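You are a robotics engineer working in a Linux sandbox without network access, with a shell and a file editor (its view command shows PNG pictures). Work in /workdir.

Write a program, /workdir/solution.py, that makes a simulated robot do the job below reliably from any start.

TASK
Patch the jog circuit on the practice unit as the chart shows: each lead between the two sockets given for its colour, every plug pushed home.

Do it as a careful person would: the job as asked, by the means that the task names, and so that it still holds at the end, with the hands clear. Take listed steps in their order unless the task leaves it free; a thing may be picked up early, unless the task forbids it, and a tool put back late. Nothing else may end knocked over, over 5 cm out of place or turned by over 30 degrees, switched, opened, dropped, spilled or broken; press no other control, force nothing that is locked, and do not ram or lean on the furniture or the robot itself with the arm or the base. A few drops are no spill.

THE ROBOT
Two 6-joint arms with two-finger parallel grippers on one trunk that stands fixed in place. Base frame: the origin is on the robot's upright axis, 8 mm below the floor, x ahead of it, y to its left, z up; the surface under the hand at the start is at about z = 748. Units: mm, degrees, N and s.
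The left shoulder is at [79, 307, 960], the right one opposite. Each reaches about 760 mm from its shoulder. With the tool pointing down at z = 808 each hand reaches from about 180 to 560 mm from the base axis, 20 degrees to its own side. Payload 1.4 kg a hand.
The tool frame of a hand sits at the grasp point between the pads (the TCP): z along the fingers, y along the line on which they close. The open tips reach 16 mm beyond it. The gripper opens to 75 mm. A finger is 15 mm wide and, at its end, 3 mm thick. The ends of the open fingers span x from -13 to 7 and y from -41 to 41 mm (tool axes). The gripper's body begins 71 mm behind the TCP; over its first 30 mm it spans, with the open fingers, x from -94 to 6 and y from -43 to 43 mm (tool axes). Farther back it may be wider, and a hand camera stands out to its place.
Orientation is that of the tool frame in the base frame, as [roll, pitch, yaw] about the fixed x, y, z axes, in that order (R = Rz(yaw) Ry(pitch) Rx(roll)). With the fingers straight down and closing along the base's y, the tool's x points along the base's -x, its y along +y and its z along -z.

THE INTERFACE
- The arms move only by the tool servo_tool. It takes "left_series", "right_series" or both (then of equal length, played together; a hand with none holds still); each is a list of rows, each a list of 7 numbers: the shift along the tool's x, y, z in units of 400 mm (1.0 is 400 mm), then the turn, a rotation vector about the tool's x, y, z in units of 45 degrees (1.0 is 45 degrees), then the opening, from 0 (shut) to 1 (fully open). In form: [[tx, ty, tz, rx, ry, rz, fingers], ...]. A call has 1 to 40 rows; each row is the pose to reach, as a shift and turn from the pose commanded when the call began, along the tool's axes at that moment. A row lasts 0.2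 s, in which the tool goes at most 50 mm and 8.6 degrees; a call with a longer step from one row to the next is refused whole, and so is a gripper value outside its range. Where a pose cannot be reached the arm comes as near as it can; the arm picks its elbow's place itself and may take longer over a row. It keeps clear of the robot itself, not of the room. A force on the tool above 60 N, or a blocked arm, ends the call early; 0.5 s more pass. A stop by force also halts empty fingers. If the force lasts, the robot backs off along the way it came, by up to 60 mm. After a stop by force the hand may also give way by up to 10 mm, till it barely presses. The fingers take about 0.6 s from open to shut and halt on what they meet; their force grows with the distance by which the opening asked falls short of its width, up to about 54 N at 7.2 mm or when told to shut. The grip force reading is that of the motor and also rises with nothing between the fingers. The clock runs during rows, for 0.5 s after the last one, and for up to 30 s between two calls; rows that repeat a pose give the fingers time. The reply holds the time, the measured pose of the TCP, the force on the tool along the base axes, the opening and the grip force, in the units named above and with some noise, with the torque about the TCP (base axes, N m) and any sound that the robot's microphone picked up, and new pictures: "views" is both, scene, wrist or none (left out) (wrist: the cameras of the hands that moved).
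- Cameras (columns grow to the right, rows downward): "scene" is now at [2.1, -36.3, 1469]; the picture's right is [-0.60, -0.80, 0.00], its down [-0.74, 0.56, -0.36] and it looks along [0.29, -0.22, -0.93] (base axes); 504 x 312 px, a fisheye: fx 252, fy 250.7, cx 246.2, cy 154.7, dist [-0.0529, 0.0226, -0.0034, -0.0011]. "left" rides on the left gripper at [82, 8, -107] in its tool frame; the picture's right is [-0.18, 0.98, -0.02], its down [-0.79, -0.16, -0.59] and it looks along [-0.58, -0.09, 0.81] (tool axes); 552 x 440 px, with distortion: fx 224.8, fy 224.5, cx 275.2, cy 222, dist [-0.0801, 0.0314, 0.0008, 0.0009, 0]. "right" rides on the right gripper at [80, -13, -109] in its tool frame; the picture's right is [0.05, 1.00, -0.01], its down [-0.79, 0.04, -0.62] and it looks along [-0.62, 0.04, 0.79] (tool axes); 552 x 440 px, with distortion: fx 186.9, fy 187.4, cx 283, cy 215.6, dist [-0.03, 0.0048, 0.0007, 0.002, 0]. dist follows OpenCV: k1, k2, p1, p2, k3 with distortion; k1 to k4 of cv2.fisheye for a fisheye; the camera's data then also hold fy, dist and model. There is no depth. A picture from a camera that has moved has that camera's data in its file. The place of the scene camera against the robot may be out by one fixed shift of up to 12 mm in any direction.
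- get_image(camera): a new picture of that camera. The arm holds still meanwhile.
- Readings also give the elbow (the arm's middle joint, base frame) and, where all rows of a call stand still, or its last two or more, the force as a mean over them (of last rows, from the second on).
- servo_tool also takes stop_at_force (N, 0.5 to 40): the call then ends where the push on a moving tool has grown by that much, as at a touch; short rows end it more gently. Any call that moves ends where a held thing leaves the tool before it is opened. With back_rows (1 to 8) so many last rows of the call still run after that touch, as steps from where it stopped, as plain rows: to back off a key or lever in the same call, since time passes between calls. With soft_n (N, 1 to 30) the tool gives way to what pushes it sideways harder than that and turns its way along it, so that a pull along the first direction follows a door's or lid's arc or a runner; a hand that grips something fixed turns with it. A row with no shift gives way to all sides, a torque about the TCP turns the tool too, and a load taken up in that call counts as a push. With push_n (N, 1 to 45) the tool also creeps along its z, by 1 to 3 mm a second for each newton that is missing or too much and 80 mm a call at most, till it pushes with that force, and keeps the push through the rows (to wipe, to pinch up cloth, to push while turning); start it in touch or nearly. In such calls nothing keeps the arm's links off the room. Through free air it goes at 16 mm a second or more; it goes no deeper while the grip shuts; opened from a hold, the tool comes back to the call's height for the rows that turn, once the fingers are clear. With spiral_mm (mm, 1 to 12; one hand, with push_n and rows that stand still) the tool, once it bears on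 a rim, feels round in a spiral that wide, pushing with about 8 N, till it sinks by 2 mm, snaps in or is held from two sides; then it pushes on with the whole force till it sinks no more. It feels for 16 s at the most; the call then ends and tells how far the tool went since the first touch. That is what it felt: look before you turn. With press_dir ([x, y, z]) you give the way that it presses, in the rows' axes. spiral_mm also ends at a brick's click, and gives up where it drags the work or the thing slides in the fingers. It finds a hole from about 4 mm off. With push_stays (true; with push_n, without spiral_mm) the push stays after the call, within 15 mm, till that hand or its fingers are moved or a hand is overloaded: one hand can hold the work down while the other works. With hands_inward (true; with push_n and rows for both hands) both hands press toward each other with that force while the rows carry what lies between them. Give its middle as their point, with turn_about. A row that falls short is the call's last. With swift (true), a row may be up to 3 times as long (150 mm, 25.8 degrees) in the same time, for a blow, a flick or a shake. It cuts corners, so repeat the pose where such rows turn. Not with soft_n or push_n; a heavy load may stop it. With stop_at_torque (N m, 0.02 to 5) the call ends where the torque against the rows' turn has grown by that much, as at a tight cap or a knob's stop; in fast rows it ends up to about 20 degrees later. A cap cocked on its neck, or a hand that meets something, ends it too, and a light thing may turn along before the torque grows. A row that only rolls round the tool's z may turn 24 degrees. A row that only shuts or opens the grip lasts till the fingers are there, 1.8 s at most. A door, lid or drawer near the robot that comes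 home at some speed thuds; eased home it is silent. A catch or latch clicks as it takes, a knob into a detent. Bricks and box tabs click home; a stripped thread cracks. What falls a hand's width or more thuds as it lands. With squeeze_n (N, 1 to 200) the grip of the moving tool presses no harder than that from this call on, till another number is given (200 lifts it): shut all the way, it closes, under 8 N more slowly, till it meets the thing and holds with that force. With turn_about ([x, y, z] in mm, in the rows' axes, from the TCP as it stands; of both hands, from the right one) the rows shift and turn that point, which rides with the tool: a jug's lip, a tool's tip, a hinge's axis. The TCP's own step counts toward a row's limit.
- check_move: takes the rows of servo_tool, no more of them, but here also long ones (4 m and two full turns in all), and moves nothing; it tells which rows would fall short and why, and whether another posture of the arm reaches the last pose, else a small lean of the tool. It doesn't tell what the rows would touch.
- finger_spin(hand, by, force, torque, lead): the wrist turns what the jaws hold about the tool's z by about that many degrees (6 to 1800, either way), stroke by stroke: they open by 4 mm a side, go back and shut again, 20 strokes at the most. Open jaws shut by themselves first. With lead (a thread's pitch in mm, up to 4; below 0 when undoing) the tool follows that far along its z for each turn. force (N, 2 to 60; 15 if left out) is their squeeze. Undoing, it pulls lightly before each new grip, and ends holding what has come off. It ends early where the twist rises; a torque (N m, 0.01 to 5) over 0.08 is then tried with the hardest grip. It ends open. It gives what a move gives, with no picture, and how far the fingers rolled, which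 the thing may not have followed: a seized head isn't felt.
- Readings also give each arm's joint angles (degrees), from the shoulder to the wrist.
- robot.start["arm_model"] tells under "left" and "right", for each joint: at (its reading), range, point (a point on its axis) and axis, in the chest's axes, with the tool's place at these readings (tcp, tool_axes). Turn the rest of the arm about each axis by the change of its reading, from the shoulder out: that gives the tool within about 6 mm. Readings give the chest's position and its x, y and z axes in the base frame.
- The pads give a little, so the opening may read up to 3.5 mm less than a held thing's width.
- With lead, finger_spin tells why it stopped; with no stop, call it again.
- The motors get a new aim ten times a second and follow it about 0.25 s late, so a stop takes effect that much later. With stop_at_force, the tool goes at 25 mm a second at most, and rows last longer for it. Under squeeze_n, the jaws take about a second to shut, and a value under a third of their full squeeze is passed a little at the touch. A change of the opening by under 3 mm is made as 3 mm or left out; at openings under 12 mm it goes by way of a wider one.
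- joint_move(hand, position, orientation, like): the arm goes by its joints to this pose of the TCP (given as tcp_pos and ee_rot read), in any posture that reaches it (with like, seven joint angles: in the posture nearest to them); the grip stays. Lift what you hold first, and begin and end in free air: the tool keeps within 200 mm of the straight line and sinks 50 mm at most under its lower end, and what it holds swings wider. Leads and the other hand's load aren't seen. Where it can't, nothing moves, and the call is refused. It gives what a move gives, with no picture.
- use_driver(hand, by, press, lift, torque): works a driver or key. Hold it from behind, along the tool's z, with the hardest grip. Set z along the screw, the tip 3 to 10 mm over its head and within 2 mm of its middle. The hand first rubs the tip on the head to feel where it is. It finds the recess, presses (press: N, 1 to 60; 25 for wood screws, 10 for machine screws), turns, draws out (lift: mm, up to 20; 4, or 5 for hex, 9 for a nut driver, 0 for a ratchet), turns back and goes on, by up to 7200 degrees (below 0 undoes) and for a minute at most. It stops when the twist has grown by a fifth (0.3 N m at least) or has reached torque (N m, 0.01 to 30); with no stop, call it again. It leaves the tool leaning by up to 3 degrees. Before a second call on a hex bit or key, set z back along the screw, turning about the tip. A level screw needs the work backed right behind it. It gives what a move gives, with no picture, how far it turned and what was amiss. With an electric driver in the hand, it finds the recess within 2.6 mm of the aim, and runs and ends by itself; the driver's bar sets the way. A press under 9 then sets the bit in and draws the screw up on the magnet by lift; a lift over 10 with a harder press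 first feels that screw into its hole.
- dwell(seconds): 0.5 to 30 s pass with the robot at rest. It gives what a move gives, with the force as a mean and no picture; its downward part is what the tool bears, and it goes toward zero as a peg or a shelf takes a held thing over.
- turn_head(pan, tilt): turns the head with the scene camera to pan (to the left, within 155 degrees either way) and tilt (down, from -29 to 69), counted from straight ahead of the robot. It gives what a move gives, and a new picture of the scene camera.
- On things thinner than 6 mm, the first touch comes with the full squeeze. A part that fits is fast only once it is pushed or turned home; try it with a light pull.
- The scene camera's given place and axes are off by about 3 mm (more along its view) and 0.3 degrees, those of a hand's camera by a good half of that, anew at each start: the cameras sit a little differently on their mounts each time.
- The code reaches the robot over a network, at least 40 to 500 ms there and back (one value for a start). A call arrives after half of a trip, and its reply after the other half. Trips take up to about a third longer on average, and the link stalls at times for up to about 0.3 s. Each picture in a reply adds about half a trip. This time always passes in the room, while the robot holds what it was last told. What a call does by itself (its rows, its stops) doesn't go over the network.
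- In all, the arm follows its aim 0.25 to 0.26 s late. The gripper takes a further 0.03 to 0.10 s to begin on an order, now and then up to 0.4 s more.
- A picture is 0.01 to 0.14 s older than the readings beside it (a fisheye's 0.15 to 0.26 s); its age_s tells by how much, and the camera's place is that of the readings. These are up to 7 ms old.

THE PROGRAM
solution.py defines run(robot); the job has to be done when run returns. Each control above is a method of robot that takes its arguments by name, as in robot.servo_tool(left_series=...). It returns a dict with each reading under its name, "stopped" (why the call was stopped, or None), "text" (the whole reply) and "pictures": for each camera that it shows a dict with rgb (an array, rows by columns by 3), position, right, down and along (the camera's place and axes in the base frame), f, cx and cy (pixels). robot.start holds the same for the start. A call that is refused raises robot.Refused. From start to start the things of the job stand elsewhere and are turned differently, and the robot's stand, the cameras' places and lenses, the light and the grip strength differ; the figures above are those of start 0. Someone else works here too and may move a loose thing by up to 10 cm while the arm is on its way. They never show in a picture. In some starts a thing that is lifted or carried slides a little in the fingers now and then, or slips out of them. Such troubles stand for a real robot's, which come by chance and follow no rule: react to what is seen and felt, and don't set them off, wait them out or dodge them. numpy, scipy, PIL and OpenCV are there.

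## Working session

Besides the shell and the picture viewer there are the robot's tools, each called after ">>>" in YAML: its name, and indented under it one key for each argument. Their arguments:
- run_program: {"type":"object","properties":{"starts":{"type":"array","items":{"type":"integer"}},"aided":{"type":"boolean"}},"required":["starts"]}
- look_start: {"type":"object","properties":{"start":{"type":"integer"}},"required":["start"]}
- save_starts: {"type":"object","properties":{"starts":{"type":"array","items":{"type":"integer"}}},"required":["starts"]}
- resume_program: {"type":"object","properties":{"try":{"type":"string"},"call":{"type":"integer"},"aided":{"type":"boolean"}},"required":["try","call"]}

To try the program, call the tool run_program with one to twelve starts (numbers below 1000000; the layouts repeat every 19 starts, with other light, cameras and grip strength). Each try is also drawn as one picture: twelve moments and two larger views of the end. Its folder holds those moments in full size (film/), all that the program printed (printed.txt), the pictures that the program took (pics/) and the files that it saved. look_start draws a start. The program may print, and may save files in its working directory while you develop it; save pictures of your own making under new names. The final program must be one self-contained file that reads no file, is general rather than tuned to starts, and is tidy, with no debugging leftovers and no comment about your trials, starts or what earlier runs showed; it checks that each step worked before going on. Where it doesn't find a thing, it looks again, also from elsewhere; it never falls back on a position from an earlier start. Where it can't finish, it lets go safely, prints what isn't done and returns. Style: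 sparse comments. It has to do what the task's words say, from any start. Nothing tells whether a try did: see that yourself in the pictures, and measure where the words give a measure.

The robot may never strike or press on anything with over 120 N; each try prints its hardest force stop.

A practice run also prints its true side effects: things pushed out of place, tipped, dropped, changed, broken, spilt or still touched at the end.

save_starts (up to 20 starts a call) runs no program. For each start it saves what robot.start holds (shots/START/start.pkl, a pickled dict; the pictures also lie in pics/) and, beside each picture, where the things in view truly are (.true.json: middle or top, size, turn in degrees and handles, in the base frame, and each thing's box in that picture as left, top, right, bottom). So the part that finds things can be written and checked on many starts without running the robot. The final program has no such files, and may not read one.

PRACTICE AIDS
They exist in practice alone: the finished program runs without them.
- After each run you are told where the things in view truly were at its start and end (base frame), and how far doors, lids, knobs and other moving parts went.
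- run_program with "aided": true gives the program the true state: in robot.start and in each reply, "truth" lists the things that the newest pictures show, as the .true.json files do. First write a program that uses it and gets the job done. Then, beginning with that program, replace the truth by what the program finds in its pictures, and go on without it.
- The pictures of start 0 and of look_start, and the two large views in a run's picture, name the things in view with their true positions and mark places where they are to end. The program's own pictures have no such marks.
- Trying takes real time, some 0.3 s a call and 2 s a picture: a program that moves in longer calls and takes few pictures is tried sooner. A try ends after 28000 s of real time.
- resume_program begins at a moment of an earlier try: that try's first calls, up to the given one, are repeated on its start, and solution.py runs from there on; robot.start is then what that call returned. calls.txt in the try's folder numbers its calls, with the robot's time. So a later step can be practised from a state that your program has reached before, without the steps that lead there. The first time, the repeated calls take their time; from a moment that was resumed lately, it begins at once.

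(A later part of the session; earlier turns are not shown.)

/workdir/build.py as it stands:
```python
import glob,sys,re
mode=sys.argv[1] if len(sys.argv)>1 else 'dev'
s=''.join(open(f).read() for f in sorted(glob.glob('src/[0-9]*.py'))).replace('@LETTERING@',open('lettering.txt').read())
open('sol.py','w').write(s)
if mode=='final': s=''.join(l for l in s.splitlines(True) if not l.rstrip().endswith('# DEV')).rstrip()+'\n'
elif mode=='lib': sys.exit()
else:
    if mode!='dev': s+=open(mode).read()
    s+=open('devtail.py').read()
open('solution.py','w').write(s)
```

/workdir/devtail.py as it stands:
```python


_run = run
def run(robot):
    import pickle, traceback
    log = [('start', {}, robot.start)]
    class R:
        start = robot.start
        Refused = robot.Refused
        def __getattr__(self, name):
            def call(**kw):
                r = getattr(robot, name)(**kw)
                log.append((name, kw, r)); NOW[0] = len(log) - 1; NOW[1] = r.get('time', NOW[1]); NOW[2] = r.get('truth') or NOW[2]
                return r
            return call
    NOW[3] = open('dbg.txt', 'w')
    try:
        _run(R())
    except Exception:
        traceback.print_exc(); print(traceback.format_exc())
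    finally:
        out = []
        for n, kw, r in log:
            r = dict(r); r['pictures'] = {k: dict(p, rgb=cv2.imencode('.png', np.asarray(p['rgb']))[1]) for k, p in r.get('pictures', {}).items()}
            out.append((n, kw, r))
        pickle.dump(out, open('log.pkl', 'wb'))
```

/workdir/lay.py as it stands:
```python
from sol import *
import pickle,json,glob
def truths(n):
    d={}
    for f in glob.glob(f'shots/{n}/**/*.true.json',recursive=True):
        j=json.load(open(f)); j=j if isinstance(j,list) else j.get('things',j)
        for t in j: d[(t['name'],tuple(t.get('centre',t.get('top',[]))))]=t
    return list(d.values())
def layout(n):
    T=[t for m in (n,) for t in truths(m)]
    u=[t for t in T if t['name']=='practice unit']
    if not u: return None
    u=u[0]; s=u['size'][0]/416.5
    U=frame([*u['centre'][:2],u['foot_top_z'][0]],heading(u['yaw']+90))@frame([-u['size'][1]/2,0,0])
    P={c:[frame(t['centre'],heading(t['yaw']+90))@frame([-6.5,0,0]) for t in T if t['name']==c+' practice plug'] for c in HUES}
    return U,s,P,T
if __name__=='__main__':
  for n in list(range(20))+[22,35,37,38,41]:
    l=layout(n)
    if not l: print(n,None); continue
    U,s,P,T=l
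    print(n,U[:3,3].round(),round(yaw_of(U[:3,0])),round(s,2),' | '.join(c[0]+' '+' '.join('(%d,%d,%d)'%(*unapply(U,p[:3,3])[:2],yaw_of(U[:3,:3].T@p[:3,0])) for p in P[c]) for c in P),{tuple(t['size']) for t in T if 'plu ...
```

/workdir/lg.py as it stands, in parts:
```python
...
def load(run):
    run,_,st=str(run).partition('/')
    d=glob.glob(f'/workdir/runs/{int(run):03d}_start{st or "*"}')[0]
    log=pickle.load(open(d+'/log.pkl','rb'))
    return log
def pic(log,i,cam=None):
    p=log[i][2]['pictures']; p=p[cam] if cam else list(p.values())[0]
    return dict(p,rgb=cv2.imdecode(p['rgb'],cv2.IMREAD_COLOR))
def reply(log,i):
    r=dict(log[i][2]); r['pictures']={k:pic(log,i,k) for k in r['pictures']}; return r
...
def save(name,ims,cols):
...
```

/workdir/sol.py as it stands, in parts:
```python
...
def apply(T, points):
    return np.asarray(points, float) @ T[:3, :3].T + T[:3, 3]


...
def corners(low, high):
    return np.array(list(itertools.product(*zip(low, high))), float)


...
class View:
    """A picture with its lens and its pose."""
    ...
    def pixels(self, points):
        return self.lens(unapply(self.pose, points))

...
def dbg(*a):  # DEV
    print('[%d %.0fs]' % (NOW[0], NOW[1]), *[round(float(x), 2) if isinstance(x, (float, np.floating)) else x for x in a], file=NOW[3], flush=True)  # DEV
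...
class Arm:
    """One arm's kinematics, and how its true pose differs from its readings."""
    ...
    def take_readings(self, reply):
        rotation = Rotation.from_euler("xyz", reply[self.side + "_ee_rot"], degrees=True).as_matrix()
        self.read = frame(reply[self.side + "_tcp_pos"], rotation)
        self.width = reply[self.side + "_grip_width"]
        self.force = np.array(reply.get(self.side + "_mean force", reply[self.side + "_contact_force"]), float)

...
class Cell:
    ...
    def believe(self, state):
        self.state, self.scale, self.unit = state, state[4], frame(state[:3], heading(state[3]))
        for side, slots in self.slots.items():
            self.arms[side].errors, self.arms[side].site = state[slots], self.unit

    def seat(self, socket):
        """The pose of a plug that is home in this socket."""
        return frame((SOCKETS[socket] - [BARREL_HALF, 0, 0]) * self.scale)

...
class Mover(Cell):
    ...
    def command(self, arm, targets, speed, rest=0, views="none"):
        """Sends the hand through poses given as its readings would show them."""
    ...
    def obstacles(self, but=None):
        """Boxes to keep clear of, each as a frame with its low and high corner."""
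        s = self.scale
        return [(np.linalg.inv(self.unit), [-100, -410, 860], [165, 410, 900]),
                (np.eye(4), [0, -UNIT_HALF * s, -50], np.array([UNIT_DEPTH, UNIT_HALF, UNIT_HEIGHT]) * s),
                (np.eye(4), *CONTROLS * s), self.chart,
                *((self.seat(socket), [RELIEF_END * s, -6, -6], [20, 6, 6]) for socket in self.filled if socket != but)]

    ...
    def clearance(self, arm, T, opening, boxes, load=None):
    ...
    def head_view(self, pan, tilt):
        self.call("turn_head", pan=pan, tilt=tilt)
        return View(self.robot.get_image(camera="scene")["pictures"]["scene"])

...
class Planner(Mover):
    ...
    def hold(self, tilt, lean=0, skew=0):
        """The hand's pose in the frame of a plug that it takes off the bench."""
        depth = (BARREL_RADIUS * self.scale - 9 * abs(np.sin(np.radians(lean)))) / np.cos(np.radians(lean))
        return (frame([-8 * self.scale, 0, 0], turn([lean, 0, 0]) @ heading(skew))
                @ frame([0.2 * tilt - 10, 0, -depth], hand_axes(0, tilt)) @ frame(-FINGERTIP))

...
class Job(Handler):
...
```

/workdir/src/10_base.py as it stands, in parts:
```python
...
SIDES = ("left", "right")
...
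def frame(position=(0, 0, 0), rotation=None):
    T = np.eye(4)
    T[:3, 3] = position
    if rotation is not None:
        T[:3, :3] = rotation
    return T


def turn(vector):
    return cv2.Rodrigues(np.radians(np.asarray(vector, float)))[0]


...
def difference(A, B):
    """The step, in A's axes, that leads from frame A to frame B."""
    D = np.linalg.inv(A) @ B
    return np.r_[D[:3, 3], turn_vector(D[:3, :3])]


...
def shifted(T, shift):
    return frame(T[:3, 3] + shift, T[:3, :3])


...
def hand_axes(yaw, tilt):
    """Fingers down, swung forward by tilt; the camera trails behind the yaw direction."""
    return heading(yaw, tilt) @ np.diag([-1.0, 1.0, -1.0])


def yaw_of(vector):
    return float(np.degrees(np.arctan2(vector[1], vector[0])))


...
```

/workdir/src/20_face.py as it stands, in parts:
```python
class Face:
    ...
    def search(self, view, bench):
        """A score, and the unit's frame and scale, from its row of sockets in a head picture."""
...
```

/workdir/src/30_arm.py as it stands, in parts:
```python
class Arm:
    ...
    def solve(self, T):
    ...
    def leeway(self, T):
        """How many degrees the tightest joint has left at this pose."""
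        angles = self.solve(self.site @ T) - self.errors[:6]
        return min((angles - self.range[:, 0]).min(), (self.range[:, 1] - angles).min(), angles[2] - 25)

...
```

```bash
        for arm in self.arms.values():
            self.park(arm)
        self.head_view(yaw_of(self.state[:3]), 55)  # DEV
        print(sorted(self.filled), sorted(self.snapped), setbacks)  # DEV


def run(robot):
    Job(robot).run()
E
sed -i "s/^    try:$/    NOW[3] = open('dbg.txt', 'w')\n    try:/" devtail.py && python3 build.py && cat > t11.py <<'E'
from lay import *
import time,sol
class Rob: pass
for n in (0,3,6,7,11,12,13,14,15,17,18,35):
    U,s,P,T=layout(n)
    rob=Rob(); rob.start=pickle.load(open(f'shots/{n}/start.pkl','rb')); j=Job(rob)
    j.believe(np.r_[U[:3,3],yaw_of(U[:3,0]),s,j.state[5:]])
    j.wiring=dict(red=[0,6],blue=[1,3],green=[2,9],yellow=[7,8]); j.chart=(frame([280,0,90]),[-95,-230,-150],[150,230,200])
    j.workers=list(j.arms.values())
    for c in HUES:
        j.loose[c]=[np.linalg.inv(U)@p@(frame([13,0,0],heading(180)) if c in('green','blue') else np.eye(4)) for p in P[c]]
    j.bench=cv2.convexHull(np.array([*corners([0,-UNIT_HALF],[UNIT_DEPTH,UNIT_HALF])*s,*(p[:2,3] for l in j.loose.values() for p in l)],np.float32))
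    out=[]
    j.survey=lambda c:None; j.pick=lambda a,c,p,g:out.append(f'{c[0]}{a.side[0].upper()}{"" if g==(31,0,0) else g}'.replace(' ','')); j.lay_down=lambda a,c,h,sp:out.append('>%d,%d,%d;'%(*sp[:2,3],round(yaw_of(sp[:3,0]))))
    j.insert=lambda a,c,h,k:(j.filled.__setitem__(k,c),out.append(f'>{k};'))
    sol.dbg=lambda *a:None
    t=time.time()
    try:
        for i in range(22):
            if j.open_leads(): j.step()
    except Trouble as e: out.append(str(e))
    print(n,round(time.time()-t),''.join(out).replace(';','; '))
E
python3 t11.py
```

```text
0 2 yR>7; yR>8; bR>3; bR(31,8,0)>1; rL(14,0,180)>-70,240,45; rL>0; rL(28,13,180)>-95,240,60; rR>6; gR(14,-13,180)>-70,-200,75; gR>9; gR(14,0,180)>-70,-220,75; gR>2; 
3 2 yL>7; yL(31,-16,0)>8; bL>3; bL(31,0,14)>1; rL(14,0,180)>-70,240,-75; rL>0; rL(14,0,180)>-70,240,-75; rL>6; gR(28,0,180)>-95,-200,-45; gL>9; gR(14,0,180)>-70,-240,-45; gL>2; 
6 3 yL>7; yL(31,-16,0)>8; bL(26,0,0)>3; bL(26,0,27)>1; rL(14,0,180)>-70,180,-75; rL>0; rL(28,13,180)>-95,100,-90; rL(31,8,0)>6; gR(14,-13,180)>-70,-220,-45; gL>9; gR(14,0,180)>-70,-260,-45; gL>2; 
7 2 yR>7; yR(31,0,-14)>8; bL>3; bL(26,8,-27)>1; rL(14,0,180)>-70,220,-75; rL>0; rL(14,0,180)>-70,220,-75; rL>6; gR(28,0,180)>-70,-200,-45; gL>9; gR(28,-26,180)>-70,-220,105; gR>2; 
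11 2 bL>3; bL(31,8,0)>1; yL>7; yL>8; rL(14,0,180)>-70,240,-75; rL>0; rL(14,0,180)>-70,260,-75; rL>6; gR(14,0,180)>-70,-200,-45; gL>9; gR(14,0,180)>-95,-20,-60; gL>2; 
12 2 bL>3; bL(31,16,0)>1; yL>7; yL(26,0,0)>8; rL(14,0,180)>-95,220,-60; rL>0; rL(28,0,180)>-95,220,-60; rL>6; gR(14,0,180)>-70,-200,-30; gL>9; gR(14,0,180)>-95,-140,-60; gL>2; 
13 1 yL(14,0,0)>-70,220,-15; bL>3; bL>1; yR>7; yR(37,0,0)>8; rL(28,0,180)>-70,260,-105; rL>0; rL(14,0,180)>-70,260,-105; rL>6; gR(14,-13,180)>-70,-220,75; gR>9; gR(14,0,180)>-70,-220,75; gR>2; 
14 1 bR>3; bR>1; yR(31,0,-14)>7; yR(26,-8,-27)>8; rL(14,0,180)>-70,240,45; rL>0; rL(14,0,180)>-70,240,45; rR>6; gR(14,0,180)>-70,-200,75; gR>9; gR(14,0,180)>-70,-200,75; gR>2; 
15 3 bR(26,0,0)>3; bR(26,0,0)>1; yR>7; yR(31,-8,0)>8; rL(28,13,180)>-70,220,45; rL>0; rL(14,0,180)>-70,260,45; rR>6; gR(14,0,180)>-95,-300,45; gR>9; gR(28,0,180)>-95,-180,75; gR>2; 
17 1 bL>3; bL>1; yL>7; yL(26,0,0)>8; rL(14,0,180)>-70,260,-90; rL>0; rL(14,0,180)>-70,260,-90; rL>6; gR(28,0,180)>-70,-220,90; gR>9; gR(14,0,180)>-70,-220,90; gR>2; 
18 107 bR>3; bR(31,-16,14)>1; yR(14,0,0)>-95,-60,-15; yR(14,0,0)>-95,-60,-15; yR(14,0,0)>-95,-60,-15; yR(14,0,0)>-95,-60,-15; yR(14,0,0)>-95,-60,-15; yR(14,0,0)>-95,-60,-15; yR(14,0,0)>-95,-60,-15; yR(14,0,0)>-95,-60,-15; yR(14,0,0)>-95,-60,-15; yR(14,0,0)>-95,-60,-15; yR(14,0,0)>-95,-60,-15; yR(14,0,0)>-95,-60,-15; yR(14,0,0)>-95,-60,-15; yR(14,0,0)>-95,-60,-15; yR(14,0,0)>-95,-60,-15; yR(14,0,0)>-95,-60,-15; yR(14,0,0)>-95,-60,-15; yR(14,0,0)>-95,-60,-15; yR(14,0,0)>-95,-60,-15; yR(14,0,0)>-95,-60,-15; 
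35 45 bL(14,0,0)>-95,-20,15; bL(14,0,0)>-95,-200,0; yL(31,0,-27)>7; yL(31,16,-27)>8; bL>3; bL(0,0,180)>-70,120,30; bL(28,0,0)>-70,120,15; bL(28,0,0)>-70,120,15; bL(28,0,0)>-70,120,15; bL(28,0,0)>-70,120,15; bL(28,0,0)>-70,120,15; bL(28,0,0)>-70,120,15; bL(28,0,0)>-70,120,15; bL(28,0,0)>-70,120,15; bL(28,0,0)>-70,120,15; bL(28,0,0)>-70,120,15; bL(28,0,0)>-70,120,15; bL(28,0,0)>-70,120,15; bL(28,0,0)>-70,120,15; bL(28,0,0)>-70,120,15; bL(28,0,0)>-70,120,15; bL(28,0,0)>-70,120,15; 
```

```bash
cd /workdir && cat > t12.py <<'E'
from lay import *
class Rob: pass
for n,side,ks in ((18,'right',(6,7,8,9)),(35,'left',(0,1,2))):
    U,s,P,T=layout(n)
    rob=Rob(); rob.start=pickle.load(open(f'shots/{n}/start.pkl','rb')); j=Job(rob)
    j.believe(np.r_[U[:3,3],yaw_of(U[:3,0]),s,j.state[5:]]); j.chart=(frame([280,0,90]),[-95,-230,-150],[150,230,200])
    for k in ks:
      for a in j.arms.values():
        for tilt in (22,31,45,60):
            o=[]
            for roll in (-40,-20,0,20,40):
                Ts=[shifted(j.seat(k)@frame(rotation=turn([roll,0,0]))@j.hold(tilt),sh) for sh in ([-3,0,0],[-45,0,40])]
                o.append('%d/%d'%(min(a.leeway(T) for T in Ts),min(j.clearance(a,T,14,j.obstacles()) for T in Ts)))
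                if roll==0: q=a.solve(U@Ts[1])
            if a.side==side or tilt>31: print(n,k,a.side,tilt,o,q.round())
E
python3 t12.py; python3 lg.py 8/18 2 4 14; cp v/m.png v/m0.png;  python3 lg.py 8/16 2 4 12-14; python3 -c "
import cv2,numpy as np
a=cv2.imread('v/m0.png')[:312,:504];b=cv2.imread('v/m.png')[:312,:504]
cv2.imwrite('v/m.png',cv2.resize(np.hstack([a,b]),None,fx=1.5,fy=1.5,interpolation=cv2.INTER_CUBIC))"
```

```text
18 6 left 45 ['-11/8', '-11/1', '-11/-5', '-11/-11', '-11/-17'] [ 74.  81.  14.  46. 114.  27.]
18 6 left 60 ['16/-7', '-11/-7', '-11/-4', '-11/0', '-11/-24'] [ 76.  86.  14.  27. 122.  21.]
18 6 right 22 ['37/-8', '41/0', '31/4', '23/-9', '19/-29'] [-12.  -5. 144.  22. 100.  26.]
18 6 right 31 ['39/1', '34/8', '23/-2', '14/-17', '9/-30'] [ -8. -12. 152.  13. 105.  27.]
18 6 right 45 ['30/2', '22/-4', '11/-11', '2/-18', '-4/-18'] [ -1. -19. 164.  -3. 116.  29.]
18 6 right 60 ['20/8', '9/5', '-1/4', '-10/0', '-78/-29'] [  8. -17. 176. -29. 129.  28.]
18 7 left 45 ['-11/-7', '-11/-16', '-11/-21', '-11/-24', '-11/-23'] [ 77.  82.  14.  46. 116.  29.]
18 7 left 60 ['-11/-7', '-11/-7', '-11/-4', '-11/-21', '-11/-48'] [ 79.  86.  14.  28. 124.  23.]
18 7 right 22 ['43/-8', '35/0', '27/-7', '23/-16', '22/-33'] [-21.  -9. 147.  21.  97.  17.]
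18 7 right 31 ['38/1', '27/-11', '19/-26', '14/-36', '13/-46'] [-18. -17. 155.  12. 101.  18.]
18 7 right 45 ['25/-20', '14/-28', '6/-29', '1/-25', '-1/-18'] [-13. -27. 168.  -3. 108.  19.]
18 7 right 60 ['9/7', '0/5', '-6/4', '-13/-21', '-62/-48'] [ -5. -28. 182. -29. 119.  19.]
18 8 left 45 ['-11/-8', '-11/-16', '-11/-21', '-11/-24', '-11/-23'] [ 80.  82.  14.  47. 117.  31.]
18 8 left 60 ['-11/-7', '-11/-7', '-11/-14', '-11/-32', '-11/-23'] [ 82.  86.  14.  29. 126.  25.]
18 8 right 22 ['38/-8', '30/-13', '25/-10', '24/-28', '28/-33'] [-31. -12. 149.  21.  93.   8.]
18 8 right 31 ['30/-22', '21/-34', '17/-31', '16/-36', '18/-46'] [-30. -20. 158.  12.  95.   8.]
18 8 right 45 ['16/-23', '8/-28', '4/-29', '2/-25', '3/-18'] [-27. -32. 171.  -3.  98.   9.]
18 8 right 60 ['0/-7', '-6/-1', '-10/-14', '-12/-32', '-17/-23'] [-23. -40. 185. -24. 104.   8.]
18 9 left 45 ['-11/-8', '-11/-16', '-11/-21', '-11/-24', '-11/-23'] [ 82.  82.  14.  48. 119.  33.]
18 9 left 60 ['-11/-14', '-11/-14', '-11/-24', '-11/-20', '-11/-7'] [ 84.  86.  14.  30. 128.  27.]
18 9 right 22 ['31/-28', '26/-14', '25/-32', '28/-16', '34/-22'] [-42. -12. 150.  21.  89.  -2.]
18 9 right 31 ['22/-44', '17/-34', '16/-31', '19/-36', '26/-40'] [-42. -21. 158.  12.  88.  -3.]
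18 9 right 45 ['7/-23', '3/-28', '3/-29', '5/-25', '11/-18'] [-43. -34. 171.  -3.  87.  -3.]
18 9 right 60 ['-8/-19', '-11/-14', '-10/-25', '-9/-20', '-4/-15'] [-44. -45. 186. -21.  85.  -3.]
35 0 left 22 ['10/-31', '12/-41', '19/-35', '29/-11', '32/-10'] [-26. -26. 155.  32. 101.  29.]
35 0 left 31 ['2/-47', '5/-34', '12/-28', '23/-29', '36/-29'] [-20. -35. 161.  28. 108.  33.]
35 0 left 45 ['-11/-32', '-7/-26', '0/-31', '12/-32', '26/-29'] [ -6. -47. 170.  25. 123.  41.]
35 0 left 60 ['-134/-84', '-54/-54', '-11/-19', '0/-11', '14/-3'] [ 13. -51. 177.  23. 144.  54.]
35 0 right 45 ['-11/-36', '-11/-38', '-11/-37', '-11/-31', '-11/-22'] [ 80.  81.  14.  43. 106.  17.]
35 0 right 60 ['-11/-51', '-11/-33', '-11/-19', '-11/-11', '5/-3'] [ 82.  74.  36.  13. 111.  13.]
35 1 left 22 ['6/-31', '13/-29', '23/-6', '36/1', '27/-8'] [-16. -19. 151.  31. 104.  39.]
35 1 left 31 ['-1/-47', '6/-34', '17/-28', '30/-15', '31/0'] [ -9. -25. 157.  27. 112.  43.]
35 1 left 45 ['-12/-34', '-5/-26', '6/-31', '20/-31', '31/-23'] [  3. -32. 164.  21. 128.  51.]
35 1 left 60 ['-145/-71', '-21/-23', '-3/-9', '10/-1', '20/1'] [ 19. -28. 171.  14. 147.  63.]
35 1 right 45 ['-11/-36', '-11/-32', '-11/-22', '-11/-13', '-11/-6'] [ 77.  80.  14.  43. 104.  15.]
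35 1 right 60 ['-11/-50', '-11/-23', '-11/-9', '1/-1', '16/-3'] [ 78.  67.  49.   5. 108.  11.]
35 2 left 22 ['4/-31', '15/-13', '29/5', '40/1', '22/-8'] [ -8. -12. 146.  31. 106.  47.]
35 2 left 31 ['-2/-36', '9/-21', '22/-3', '38/8', '25/0'] [ -2. -16. 151.  26. 115.  51.]
35 2 left 45 ['-10/-23', '0/-16', '13/-8', '29/0', '31/6'] [ 10. -19. 158.  20. 130.  59.]
35 2 left 60 ['-75/-46', '-7/-10', '5/-5', '20/-1', '20/3'] [ 22. -14. 163.  13. 148.  69.]
35 2 right 45 ['-11/-23', '-11/-1', '-11/8', '-11/17', '-11/14'] [ 74.  80.  14.  42. 102.  12.]
35 2 right 60 ['-11/-46', '-11/-10', '-11/1', '13/-1', '21/-3'] [ 75.  63.  57.   0. 106.   9.]
```

View /workdir/v/m.png

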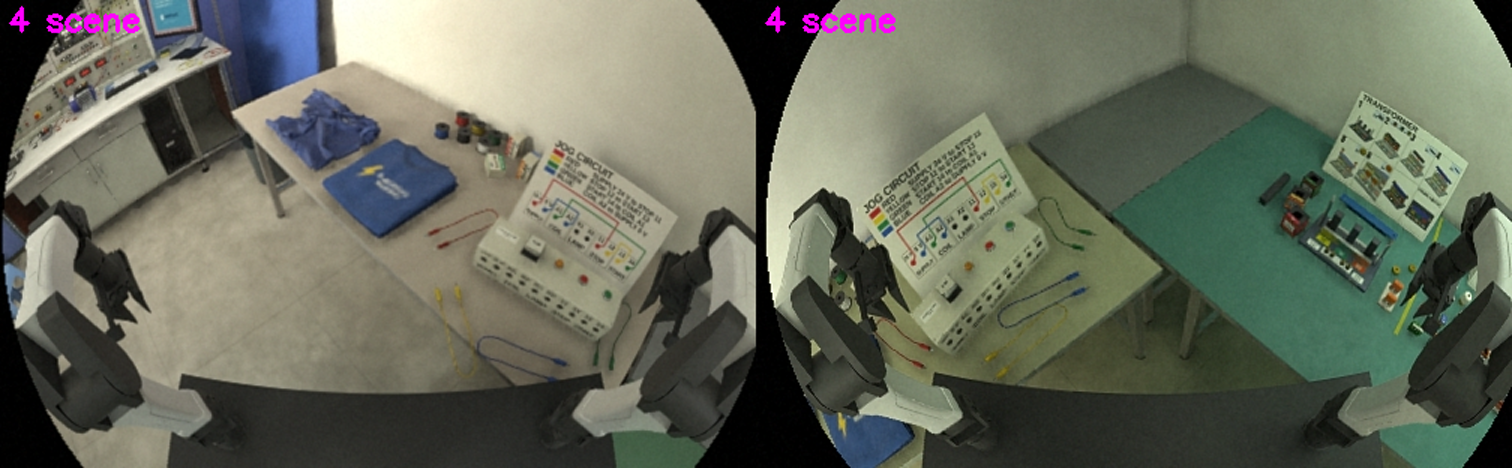

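```bash
cd /workdir && cat > e5.py <<'E'


def run(robot):
    import re
    c=Job(robot); a=c.arms['left']
    def check(poses):
        rows=[[*(difference(a.command,p)/[400,400,400,45,45,45]).tolist(),0.2] for p in poses]
        try: r=robot.check_move(left_series=rows)
        except robot.Refused as e: return 'REF '+str(e)
        return r['text']
    first=True
    for tilt in (31,45):
        for z in range(740,900,10):
            P=[frame([400-4*k,60,z],hand_axes(0,tilt)) for k in range(39)]
            t=check([frame([420,200,950],hand_axes(0,tilt)),*P])
            dbg(tilt,z,repr(t))
E
python3 build.py e5.py
```

```text
(no output)
```

>>> run_program:
  starts: [16]

```text
start 16: the program ran to its end; ended at 2 s after 32 calls; force stops 0; side effects: none; picture: runs/009_start16/film.png
truly, at the start (base frame, mm): red practice lead middle [253.0, 672.0, 749.0]; red practice plug middle [243.0, 545.0, 753.0], turned 170.0 degrees; red practice plug middle [194.0, 554.0, 753.0], turned 170.0 degrees; yellow practice lead middle [316.0, 258.0, 749.0]; yellow practice plug middle [204.0, 328.0, 753.0], turned 49.0 degrees; yellow practice plug middle [240.0, 363.0, 753.0], turned 41.0 degrees; green practice lead middle [646.0, 261.0, 749.0]; green practice plug middle [545.0, 174.0, 753.0], turned -17.0 degrees; green practice plug middle [593.0, 160.0, 753.0], turned -17.0 degrees; blue practice lead middle [382.0, 279.0, 750.0]; blue practice plug middle [425.0, 159.0, 753.0], turned 30.0 degrees; red coil middle [610.0, -386.0, 773.0], turned -146.0 degrees; practice stop button middle [489.0, 379.0, 843.0], slid to -0.0 (shut 0.0, open 3.0); practice unit middle [421.0, 407.0, 804.0], turned -33.0 degrees; practice start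 button middle [550.0, 340.0, 843.0], slid to -0.0 (shut 0.0, open 3.0); wiring chart middle [594.0, 529.0, 882.0], turned -40.0 degrees
truly, at the end (base frame, mm): red practice lead middle [253.0, 672.0, 749.0]; red practice plug middle [243.0, 545.0, 753.0], turned 170.0 degrees; red practice plug middle [194.0, 554.0, 753.0], turned 170.0 degrees; yellow practice lead middle [316.0, 258.0, 749.0]; yellow practice plug middle [204.0, 328.0, 753.0], turned 49.0 degrees; yellow practice plug middle [240.0, 363.0, 753.0], turned 41.0 degrees; green practice lead middle [646.0, 261.0, 749.0]; green practice plug middle [545.0, 174.0, 753.0], turned -17.0 degrees; green practice plug middle [593.0, 160.0, 753.0], turned -17.0 degrees; blue practice lead middle [382.0, 279.0, 750.0]; blue practice plug middle [425.0, 159.0, 753.0], turned 30.0 degrees; red coil middle [610.0, -386.0, 773.0], turned -146.0 degrees; practice stop button middle [489.0, 379.0, 843.0], slid to -0.0 (shut 0.0, open 3.0); practice unit middle [421.0, 407.0, 804.0], turned -33.0 degrees; practice start button middle [550.0, 340.0, 843.0], slid to -0.0 (shut 0.0, open 3.0); wiring chart middle [594.0, 529.0, 882.0], turned -40.0 degrees
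truly, parts that move: practice stop button slides from 0 (shut) to 3 (open) mm: -0 at the start, -0 to -0 on the way, -0 at the end; practice start button slides from 0 (shut) to 3 (open) mm: -0 at the start, -0 to -0 on the way, -0 at the end
```

```bash
cd /workdir && cut -c1-600 runs/009_start16/dbg.txt | sed -n '1p;7p'
```

```text
[1 0s] 31 740 "left hand would fall short: row 25, 26, 27, 28, 29, 30, 31, 32, 33, 34, 35, 36, 37, 38, 39, 40 (row 25: the arm would meet the robot's body; short by 7.0 mm and 0.0 degrees; no clear posture reaches the last pose from here)"
[7 0s] 31 800 "left hand would fall short: row 24, 25, 26, 27, 28, 29, 30, 31, 32, 33, 34, 35, 36, 37, 38, 39, 40 (row 24: the arm would meet the robot's body; short by 4.0 mm and 0.0 degrees; no clear posture reaches the last pose from here; it does with the tool turned by [-9.0, 11.0, -5.0] degrees about the base axes)"
```

```bash
cd /workdir && sed -E 's/^\[[0-9]+ [0-9]+s\] //; s/"left hand would fall short: row ([0-9]+)[^(]*\(row [0-9]+: ([^;]*);.*/\1 \2/' runs/009_start16/dbg.txt | cut -c1-70 | paste - - ; python3 lg.py 8/16 3 5-12
```

```text
31 740 25 the arm would meet the robot's body	31 750 24 the arm would meet the robot's body
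31 760 24 the arm would meet the robot's body	31 770 24 the arm would meet the robot's body
31 780 24 the arm would meet the robot's body	31 790 24 the arm would meet the robot's body
31 800 24 the arm would meet the robot's body	31 810 27 the arm would meet the robot's body
31 820 'every row is in reach'	31 830 'every row is in reach'
31 840 'every row is in reach'	31 850 'every row is in reach'
31 860 'every row is in reach'	31 870 'every row is in reach'
31 880 'every row is in reach'	31 890 'every row is in reach'
45 740 30 the arm would meet the robot's body	45 750 28 the arm would meet the robot's body
45 760 23 the arm would meet the robot's body	45 770 23 the arm would meet the robot's body
45 780 22 the arm would meet the robot's body	45 790 22 the arm would meet the robot's body
45 800 22 the arm would meet the robot's body	45 810 22 the arm would meet the robot's body
45 820 22 the arm would meet the robot's body	45 830 22 the arm would meet the robot's body
45 840 22 the arm would meet the robot's body	45 850 'every row is in reach'
45 860 'every row is in reach'	45 870 'every row is in reach'
45 880 'every row is in reach'	45 890 'every row is in reach'
```

View /workdir/runs/009_start16/film.png

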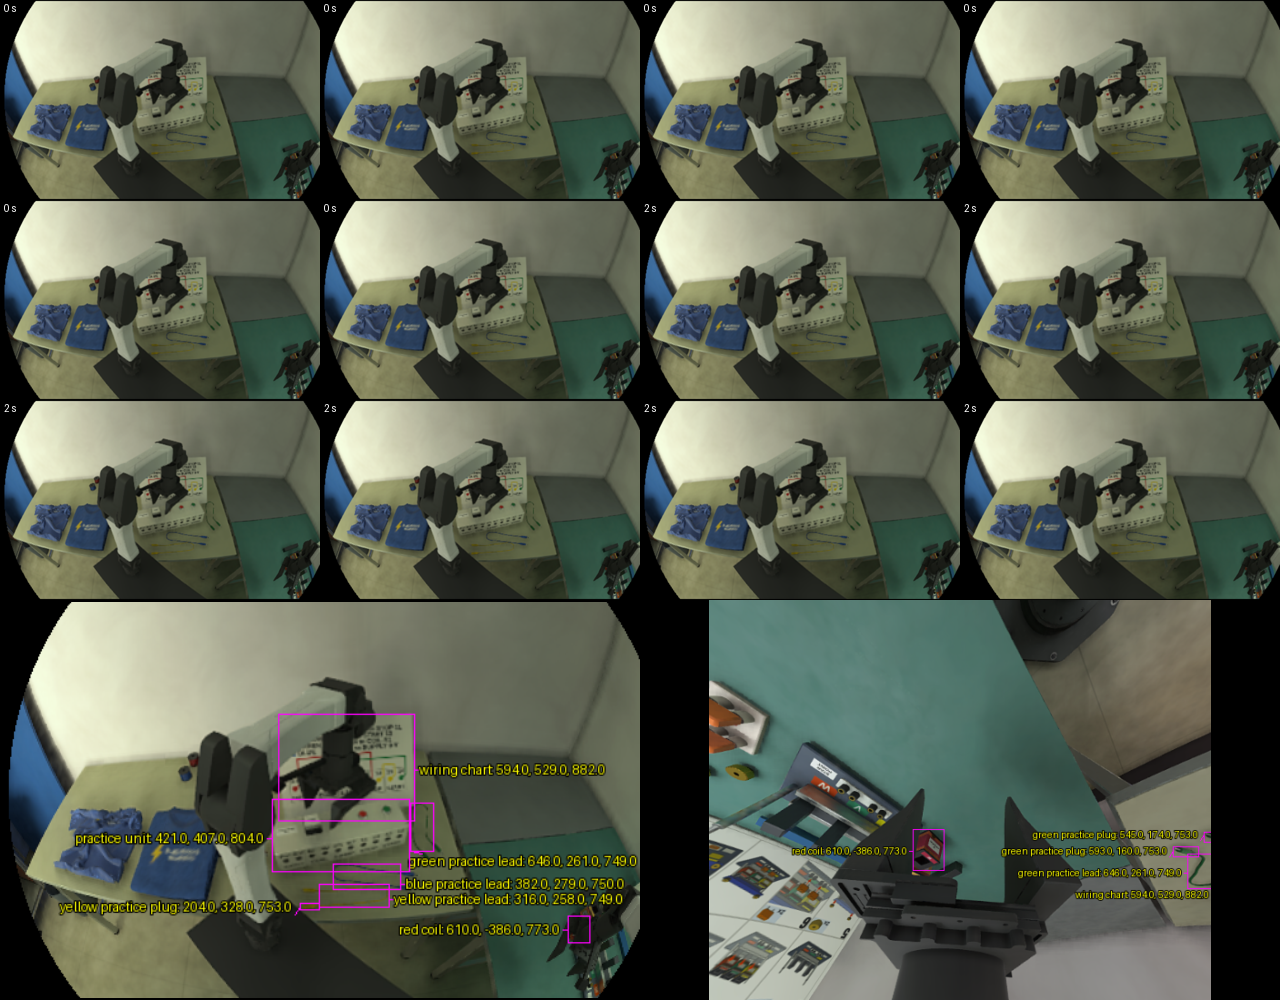

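```bash
cd /workdir && cat > e5.py <<'E'


def run(robot):
    import re,pickle
    c=Job(robot); a=c.arms['left']
    def check(a,poses):
        rows=[[*(difference(a.command,p)/[400,400,400,45,45,45]).tolist(),0.16] for p in poses]
        try: t=robot.check_move(**{a.side+'_series':rows})['text']
        except robot.Refused as e: return None,'REF '+str(e)
        m=re.search(r'\(row (\d+): ([^;]*);',t)
        return (int(m.group(1))-1,m.group(2)) if m else (None,'free')
    def probe(a,P):
        k,why=check(a,[shifted(P[0],[30,0,max(0,980-P[0][2,3])]),*P])
        return (P[k-1][:3,3] if k else k),why[-12:]
    for x,y in ((100,60),(140,60),(150,60),(160,60),(170,60),(180,60),(130,460),(130,440),(130,420)):
        dbg(x,y,*probe(a,[frame([x,y,950-4*k],hand_axes(-40 if y<300 else 40,0)) for k in range(39)]))
    out=[]
    for side in SIDES:
        b=c.arms[side]; sg=np.sign(b.base[1])
        for tilt in (20,31,45,60):
            o=[]
            for z in range(660,900,15):
                p,why=probe(b,[frame([370-3*k,sg*200,z],hand_axes(0,tilt)) for k in range(39)])
                o.append((z,None if p is None else (int(p[0]) if np.ndim(p) else p),why[-4:]))
            dbg(side,tilt,' '.join('%d:%s%s'%(z,x,'' if w in('body','free') else '!') for z,x,w in o))
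    R=c.arms['right']
    c.command(a,[frame([400,60,960],hand_axes(0,31))],200)
    c.command(R,[frame([380,-160,900],hand_axes(100,45))],200,views='both')
    c.head_view(5,62)
E
python3 build.py e5.py
```

```text
(no output)
```

>>> run_program:
  starts: [3]

```text
start 3: the program ran to its end; ended at 28 s after 142 calls; force stops 0; side effects: none; picture: runs/010_start3/film.png
truly, at the start (base frame, mm): red practice lead middle [589.0, 452.0, 735.0]; red practice plug middle [470.0, 396.0, 739.0], turned 106.0 degrees; red practice plug middle [456.0, 444.0, 739.0], turned 106.0 degrees; yellow practice lead middle [397.0, 232.0, 735.0]; yellow practice plug middle [361.0, 360.0, 739.0], turned 5.0 degrees; yellow practice plug middle [411.0, 364.0, 739.0], turned 5.0 degrees; green practice lead middle [650.0, -199.0, 735.0]; green practice plug middle [530.0, -142.0, 739.0], turned -104.0 degrees; green practice plug middle [517.0, -191.0, 739.0], turned -104.0 degrees; blue practice lead middle [384.0, 41.0, 735.0]; blue practice plug middle [345.0, -86.0, 739.0], turned -6.0 degrees; blue practice plug middle [395.0, -91.0, 739.0], turned -6.0 degrees; red coil middle [206.0, -489.0, 758.0], turned -177.0 degrees; practice unit middle [515.0, 123.0, 794.0], turned -90.0 degrees; practice stop button middle [530.0, 44.0, 836.0], slid to -0.0 (shut 0.0, open 3.0); practice start button middle [530.0, -34.0, 836.0], slid to -0.0 (shut 0.0, open 3.0)
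truly, at the end (base frame, mm): red practice lead middle [589.0, 452.0, 735.0]; red practice plug middle [470.0, 396.0, 739.0], turned 106.0 degrees; red practice plug middle [456.0, 444.0, 739.0], turned 106.0 degrees; yellow practice lead middle [397.0, 232.0, 735.0]; yellow practice plug middle [361.0, 360.0, 739.0], turned 5.0 degrees; yellow practice plug middle [411.0, 364.0, 739.0], turned 5.0 degrees; green practice lead middle [650.0, -199.0, 735.0]; green practice plug middle [530.0, -142.0, 739.0], turned -104.0 degrees; green practice plug middle [517.0, -191.0, 739.0], turned -104.0 degrees; blue practice lead middle [384.0, 41.0, 735.0]; blue practice plug middle [345.0, -86.0, 739.0], turned -6.0 degrees; blue practice plug middle [395.0, -91.0, 739.0], turned -6.0 degrees; practice stop button middle [530.0, 44.0, 836.0], slid to -0.0 (shut 0.0, open 3.0); practice start button middle [530.0, -34.0, 836.0], slid to -0.0 (shut 0.0, open 3.0); practice unit middle [515.0, 123.0, 794.0], turned -90.0 degrees; red coil middle [206.0, -489.0, 758.0], turned -177.0 degrees
truly, parts that move: practice stop button slides from 0 (shut) to 3 (open) mm: -0 at the start, -0 to -0 on the way, -0 at the end; practice start button slides from 0 (shut) to 3 (open) mm: -0 at the start, -0 to -0 on the way, -0 at the end
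```

```bash
cd /workdir && cat runs/010_start3/dbg.txt; python3 lg.py 10 2 130-150
```

```text
[1 0s] 100 60 [100.  60. 870.] robot's body
[2 0s] 140 60 [140.  60. 870.] robot's body
[3 0s] 150 60 [150.  60. 870.] robot's body
[4 0s] 160 60 [160.  60. 870.] robot's body
[5 0s] 170 60 [170.  60. 870.] robot's body
[6 0s] 180 60 [180.  60. 870.] robot's body
[7 0s] 130 460 [130. 460. 870.] robot's body
[8 0s] 130 440 [130. 440. 870.] robot's body
[9 0s] 130 420 [130. 420. 874.] robot's body
[25 0s] left 20 660:None 675:None 690:None 705:292 720:298 735:298 750:298 765:298 780:292 795:None 810:None 825:None 840:None 855:None 870:None 885:None
[41 0s] left 31 660:268 675:None 690:None 705:259 720:301 735:307 750:310 765:310 780:310 795:310 810:301 825:None 840:None 855:None 870:None 885:None
[57 0s] left 45 660:334 675:331 690:316 705:280 720:274 735:280 750:295 765:316 780:319 795:319 810:319 825:319 840:319 855:None 870:None 885:None
[73 0s] left 60 660:370 675:370 690:370 705:370 720:370 735:358 750:313! 765:298! 780:304! 795:319 810:319 825:319 840:319 855:319 870:319 885:316
[89 0s] right 20 660:None 675:None 690:None 705:292 720:298 735:298 750:298 765:298 780:295 795:None 810:None 825:None 840:None 855:None 870:None 885:None
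[105 0s] right 31 660:268 675:None 690:None 705:259 720:301 735:307 750:310 765:310 780:310 795:310 810:301 825:None 840:None 855:None 870:None 885:None
[121 0s] right 45 660:334 675:331 690:316 705:280 720:274 735:280 750:295 765:316 780:319 795:319 810:319 825:319 840:319 855:None 870:None 885:None
[137 0s] right 60 660:370 675:370 690:370 705:370 720:370 735:361 750:313! 765:298! 780:304! 795:316 810:319 825:319 840:319 855:319 870:319 885:316
```

View /workdir/v/m.png

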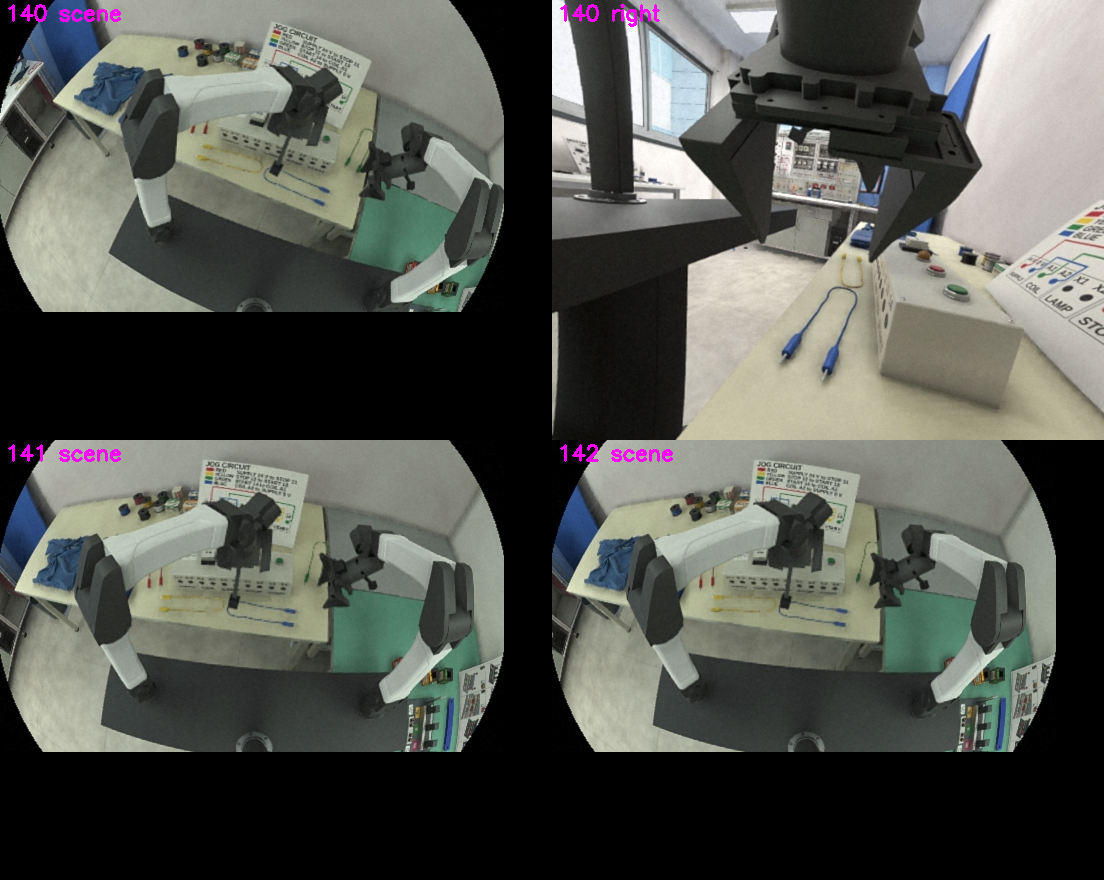

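```bash
cd /workdir && cat > t13.py <<'E'
from lg import *
from sol import *
log=load('10'); ims=[]
a=Arm('left',reply(log,0)); a.take_readings(reply(log,140))
for i,cam in ((142,'scene'),(140,'right')):
    v=View(pic(log,i,cam)); im=cv2.resize(np.clip(255*(v.rgb/255)**.6,0,255).astype(np.uint8),None,fx=2,fy=2,interpolation=cv2.INTER_CUBIC)
    C=corners([-50,-430,780],[170,430,845])
    for p,q in itertools.combinations(C,2):
        if (p!=q).sum()==1:
            for u in v.pixels(np.linspace(p,q,30)):
                if u[0]>0: cv2.circle(im,tuple((u*2+.5).astype(int)),1,(255,0,0),-1)
    c=apply(a.read@a.bracket,[0,0,-8]); u=v.pixels(c); cv2.circle(im,tuple((u*2).astype(int)),int(2*18*v.focal[0]/np.linalg.norm(c-v.pose[:3,3])),(0,255,0),1)
    ims.append(im[150:,150:900] if cam=='scene' else im[::-1,::-1][180:654,:600])
save('v/m.png',ims,2)
E
python3 t13.py
```

```text
(no output)
```

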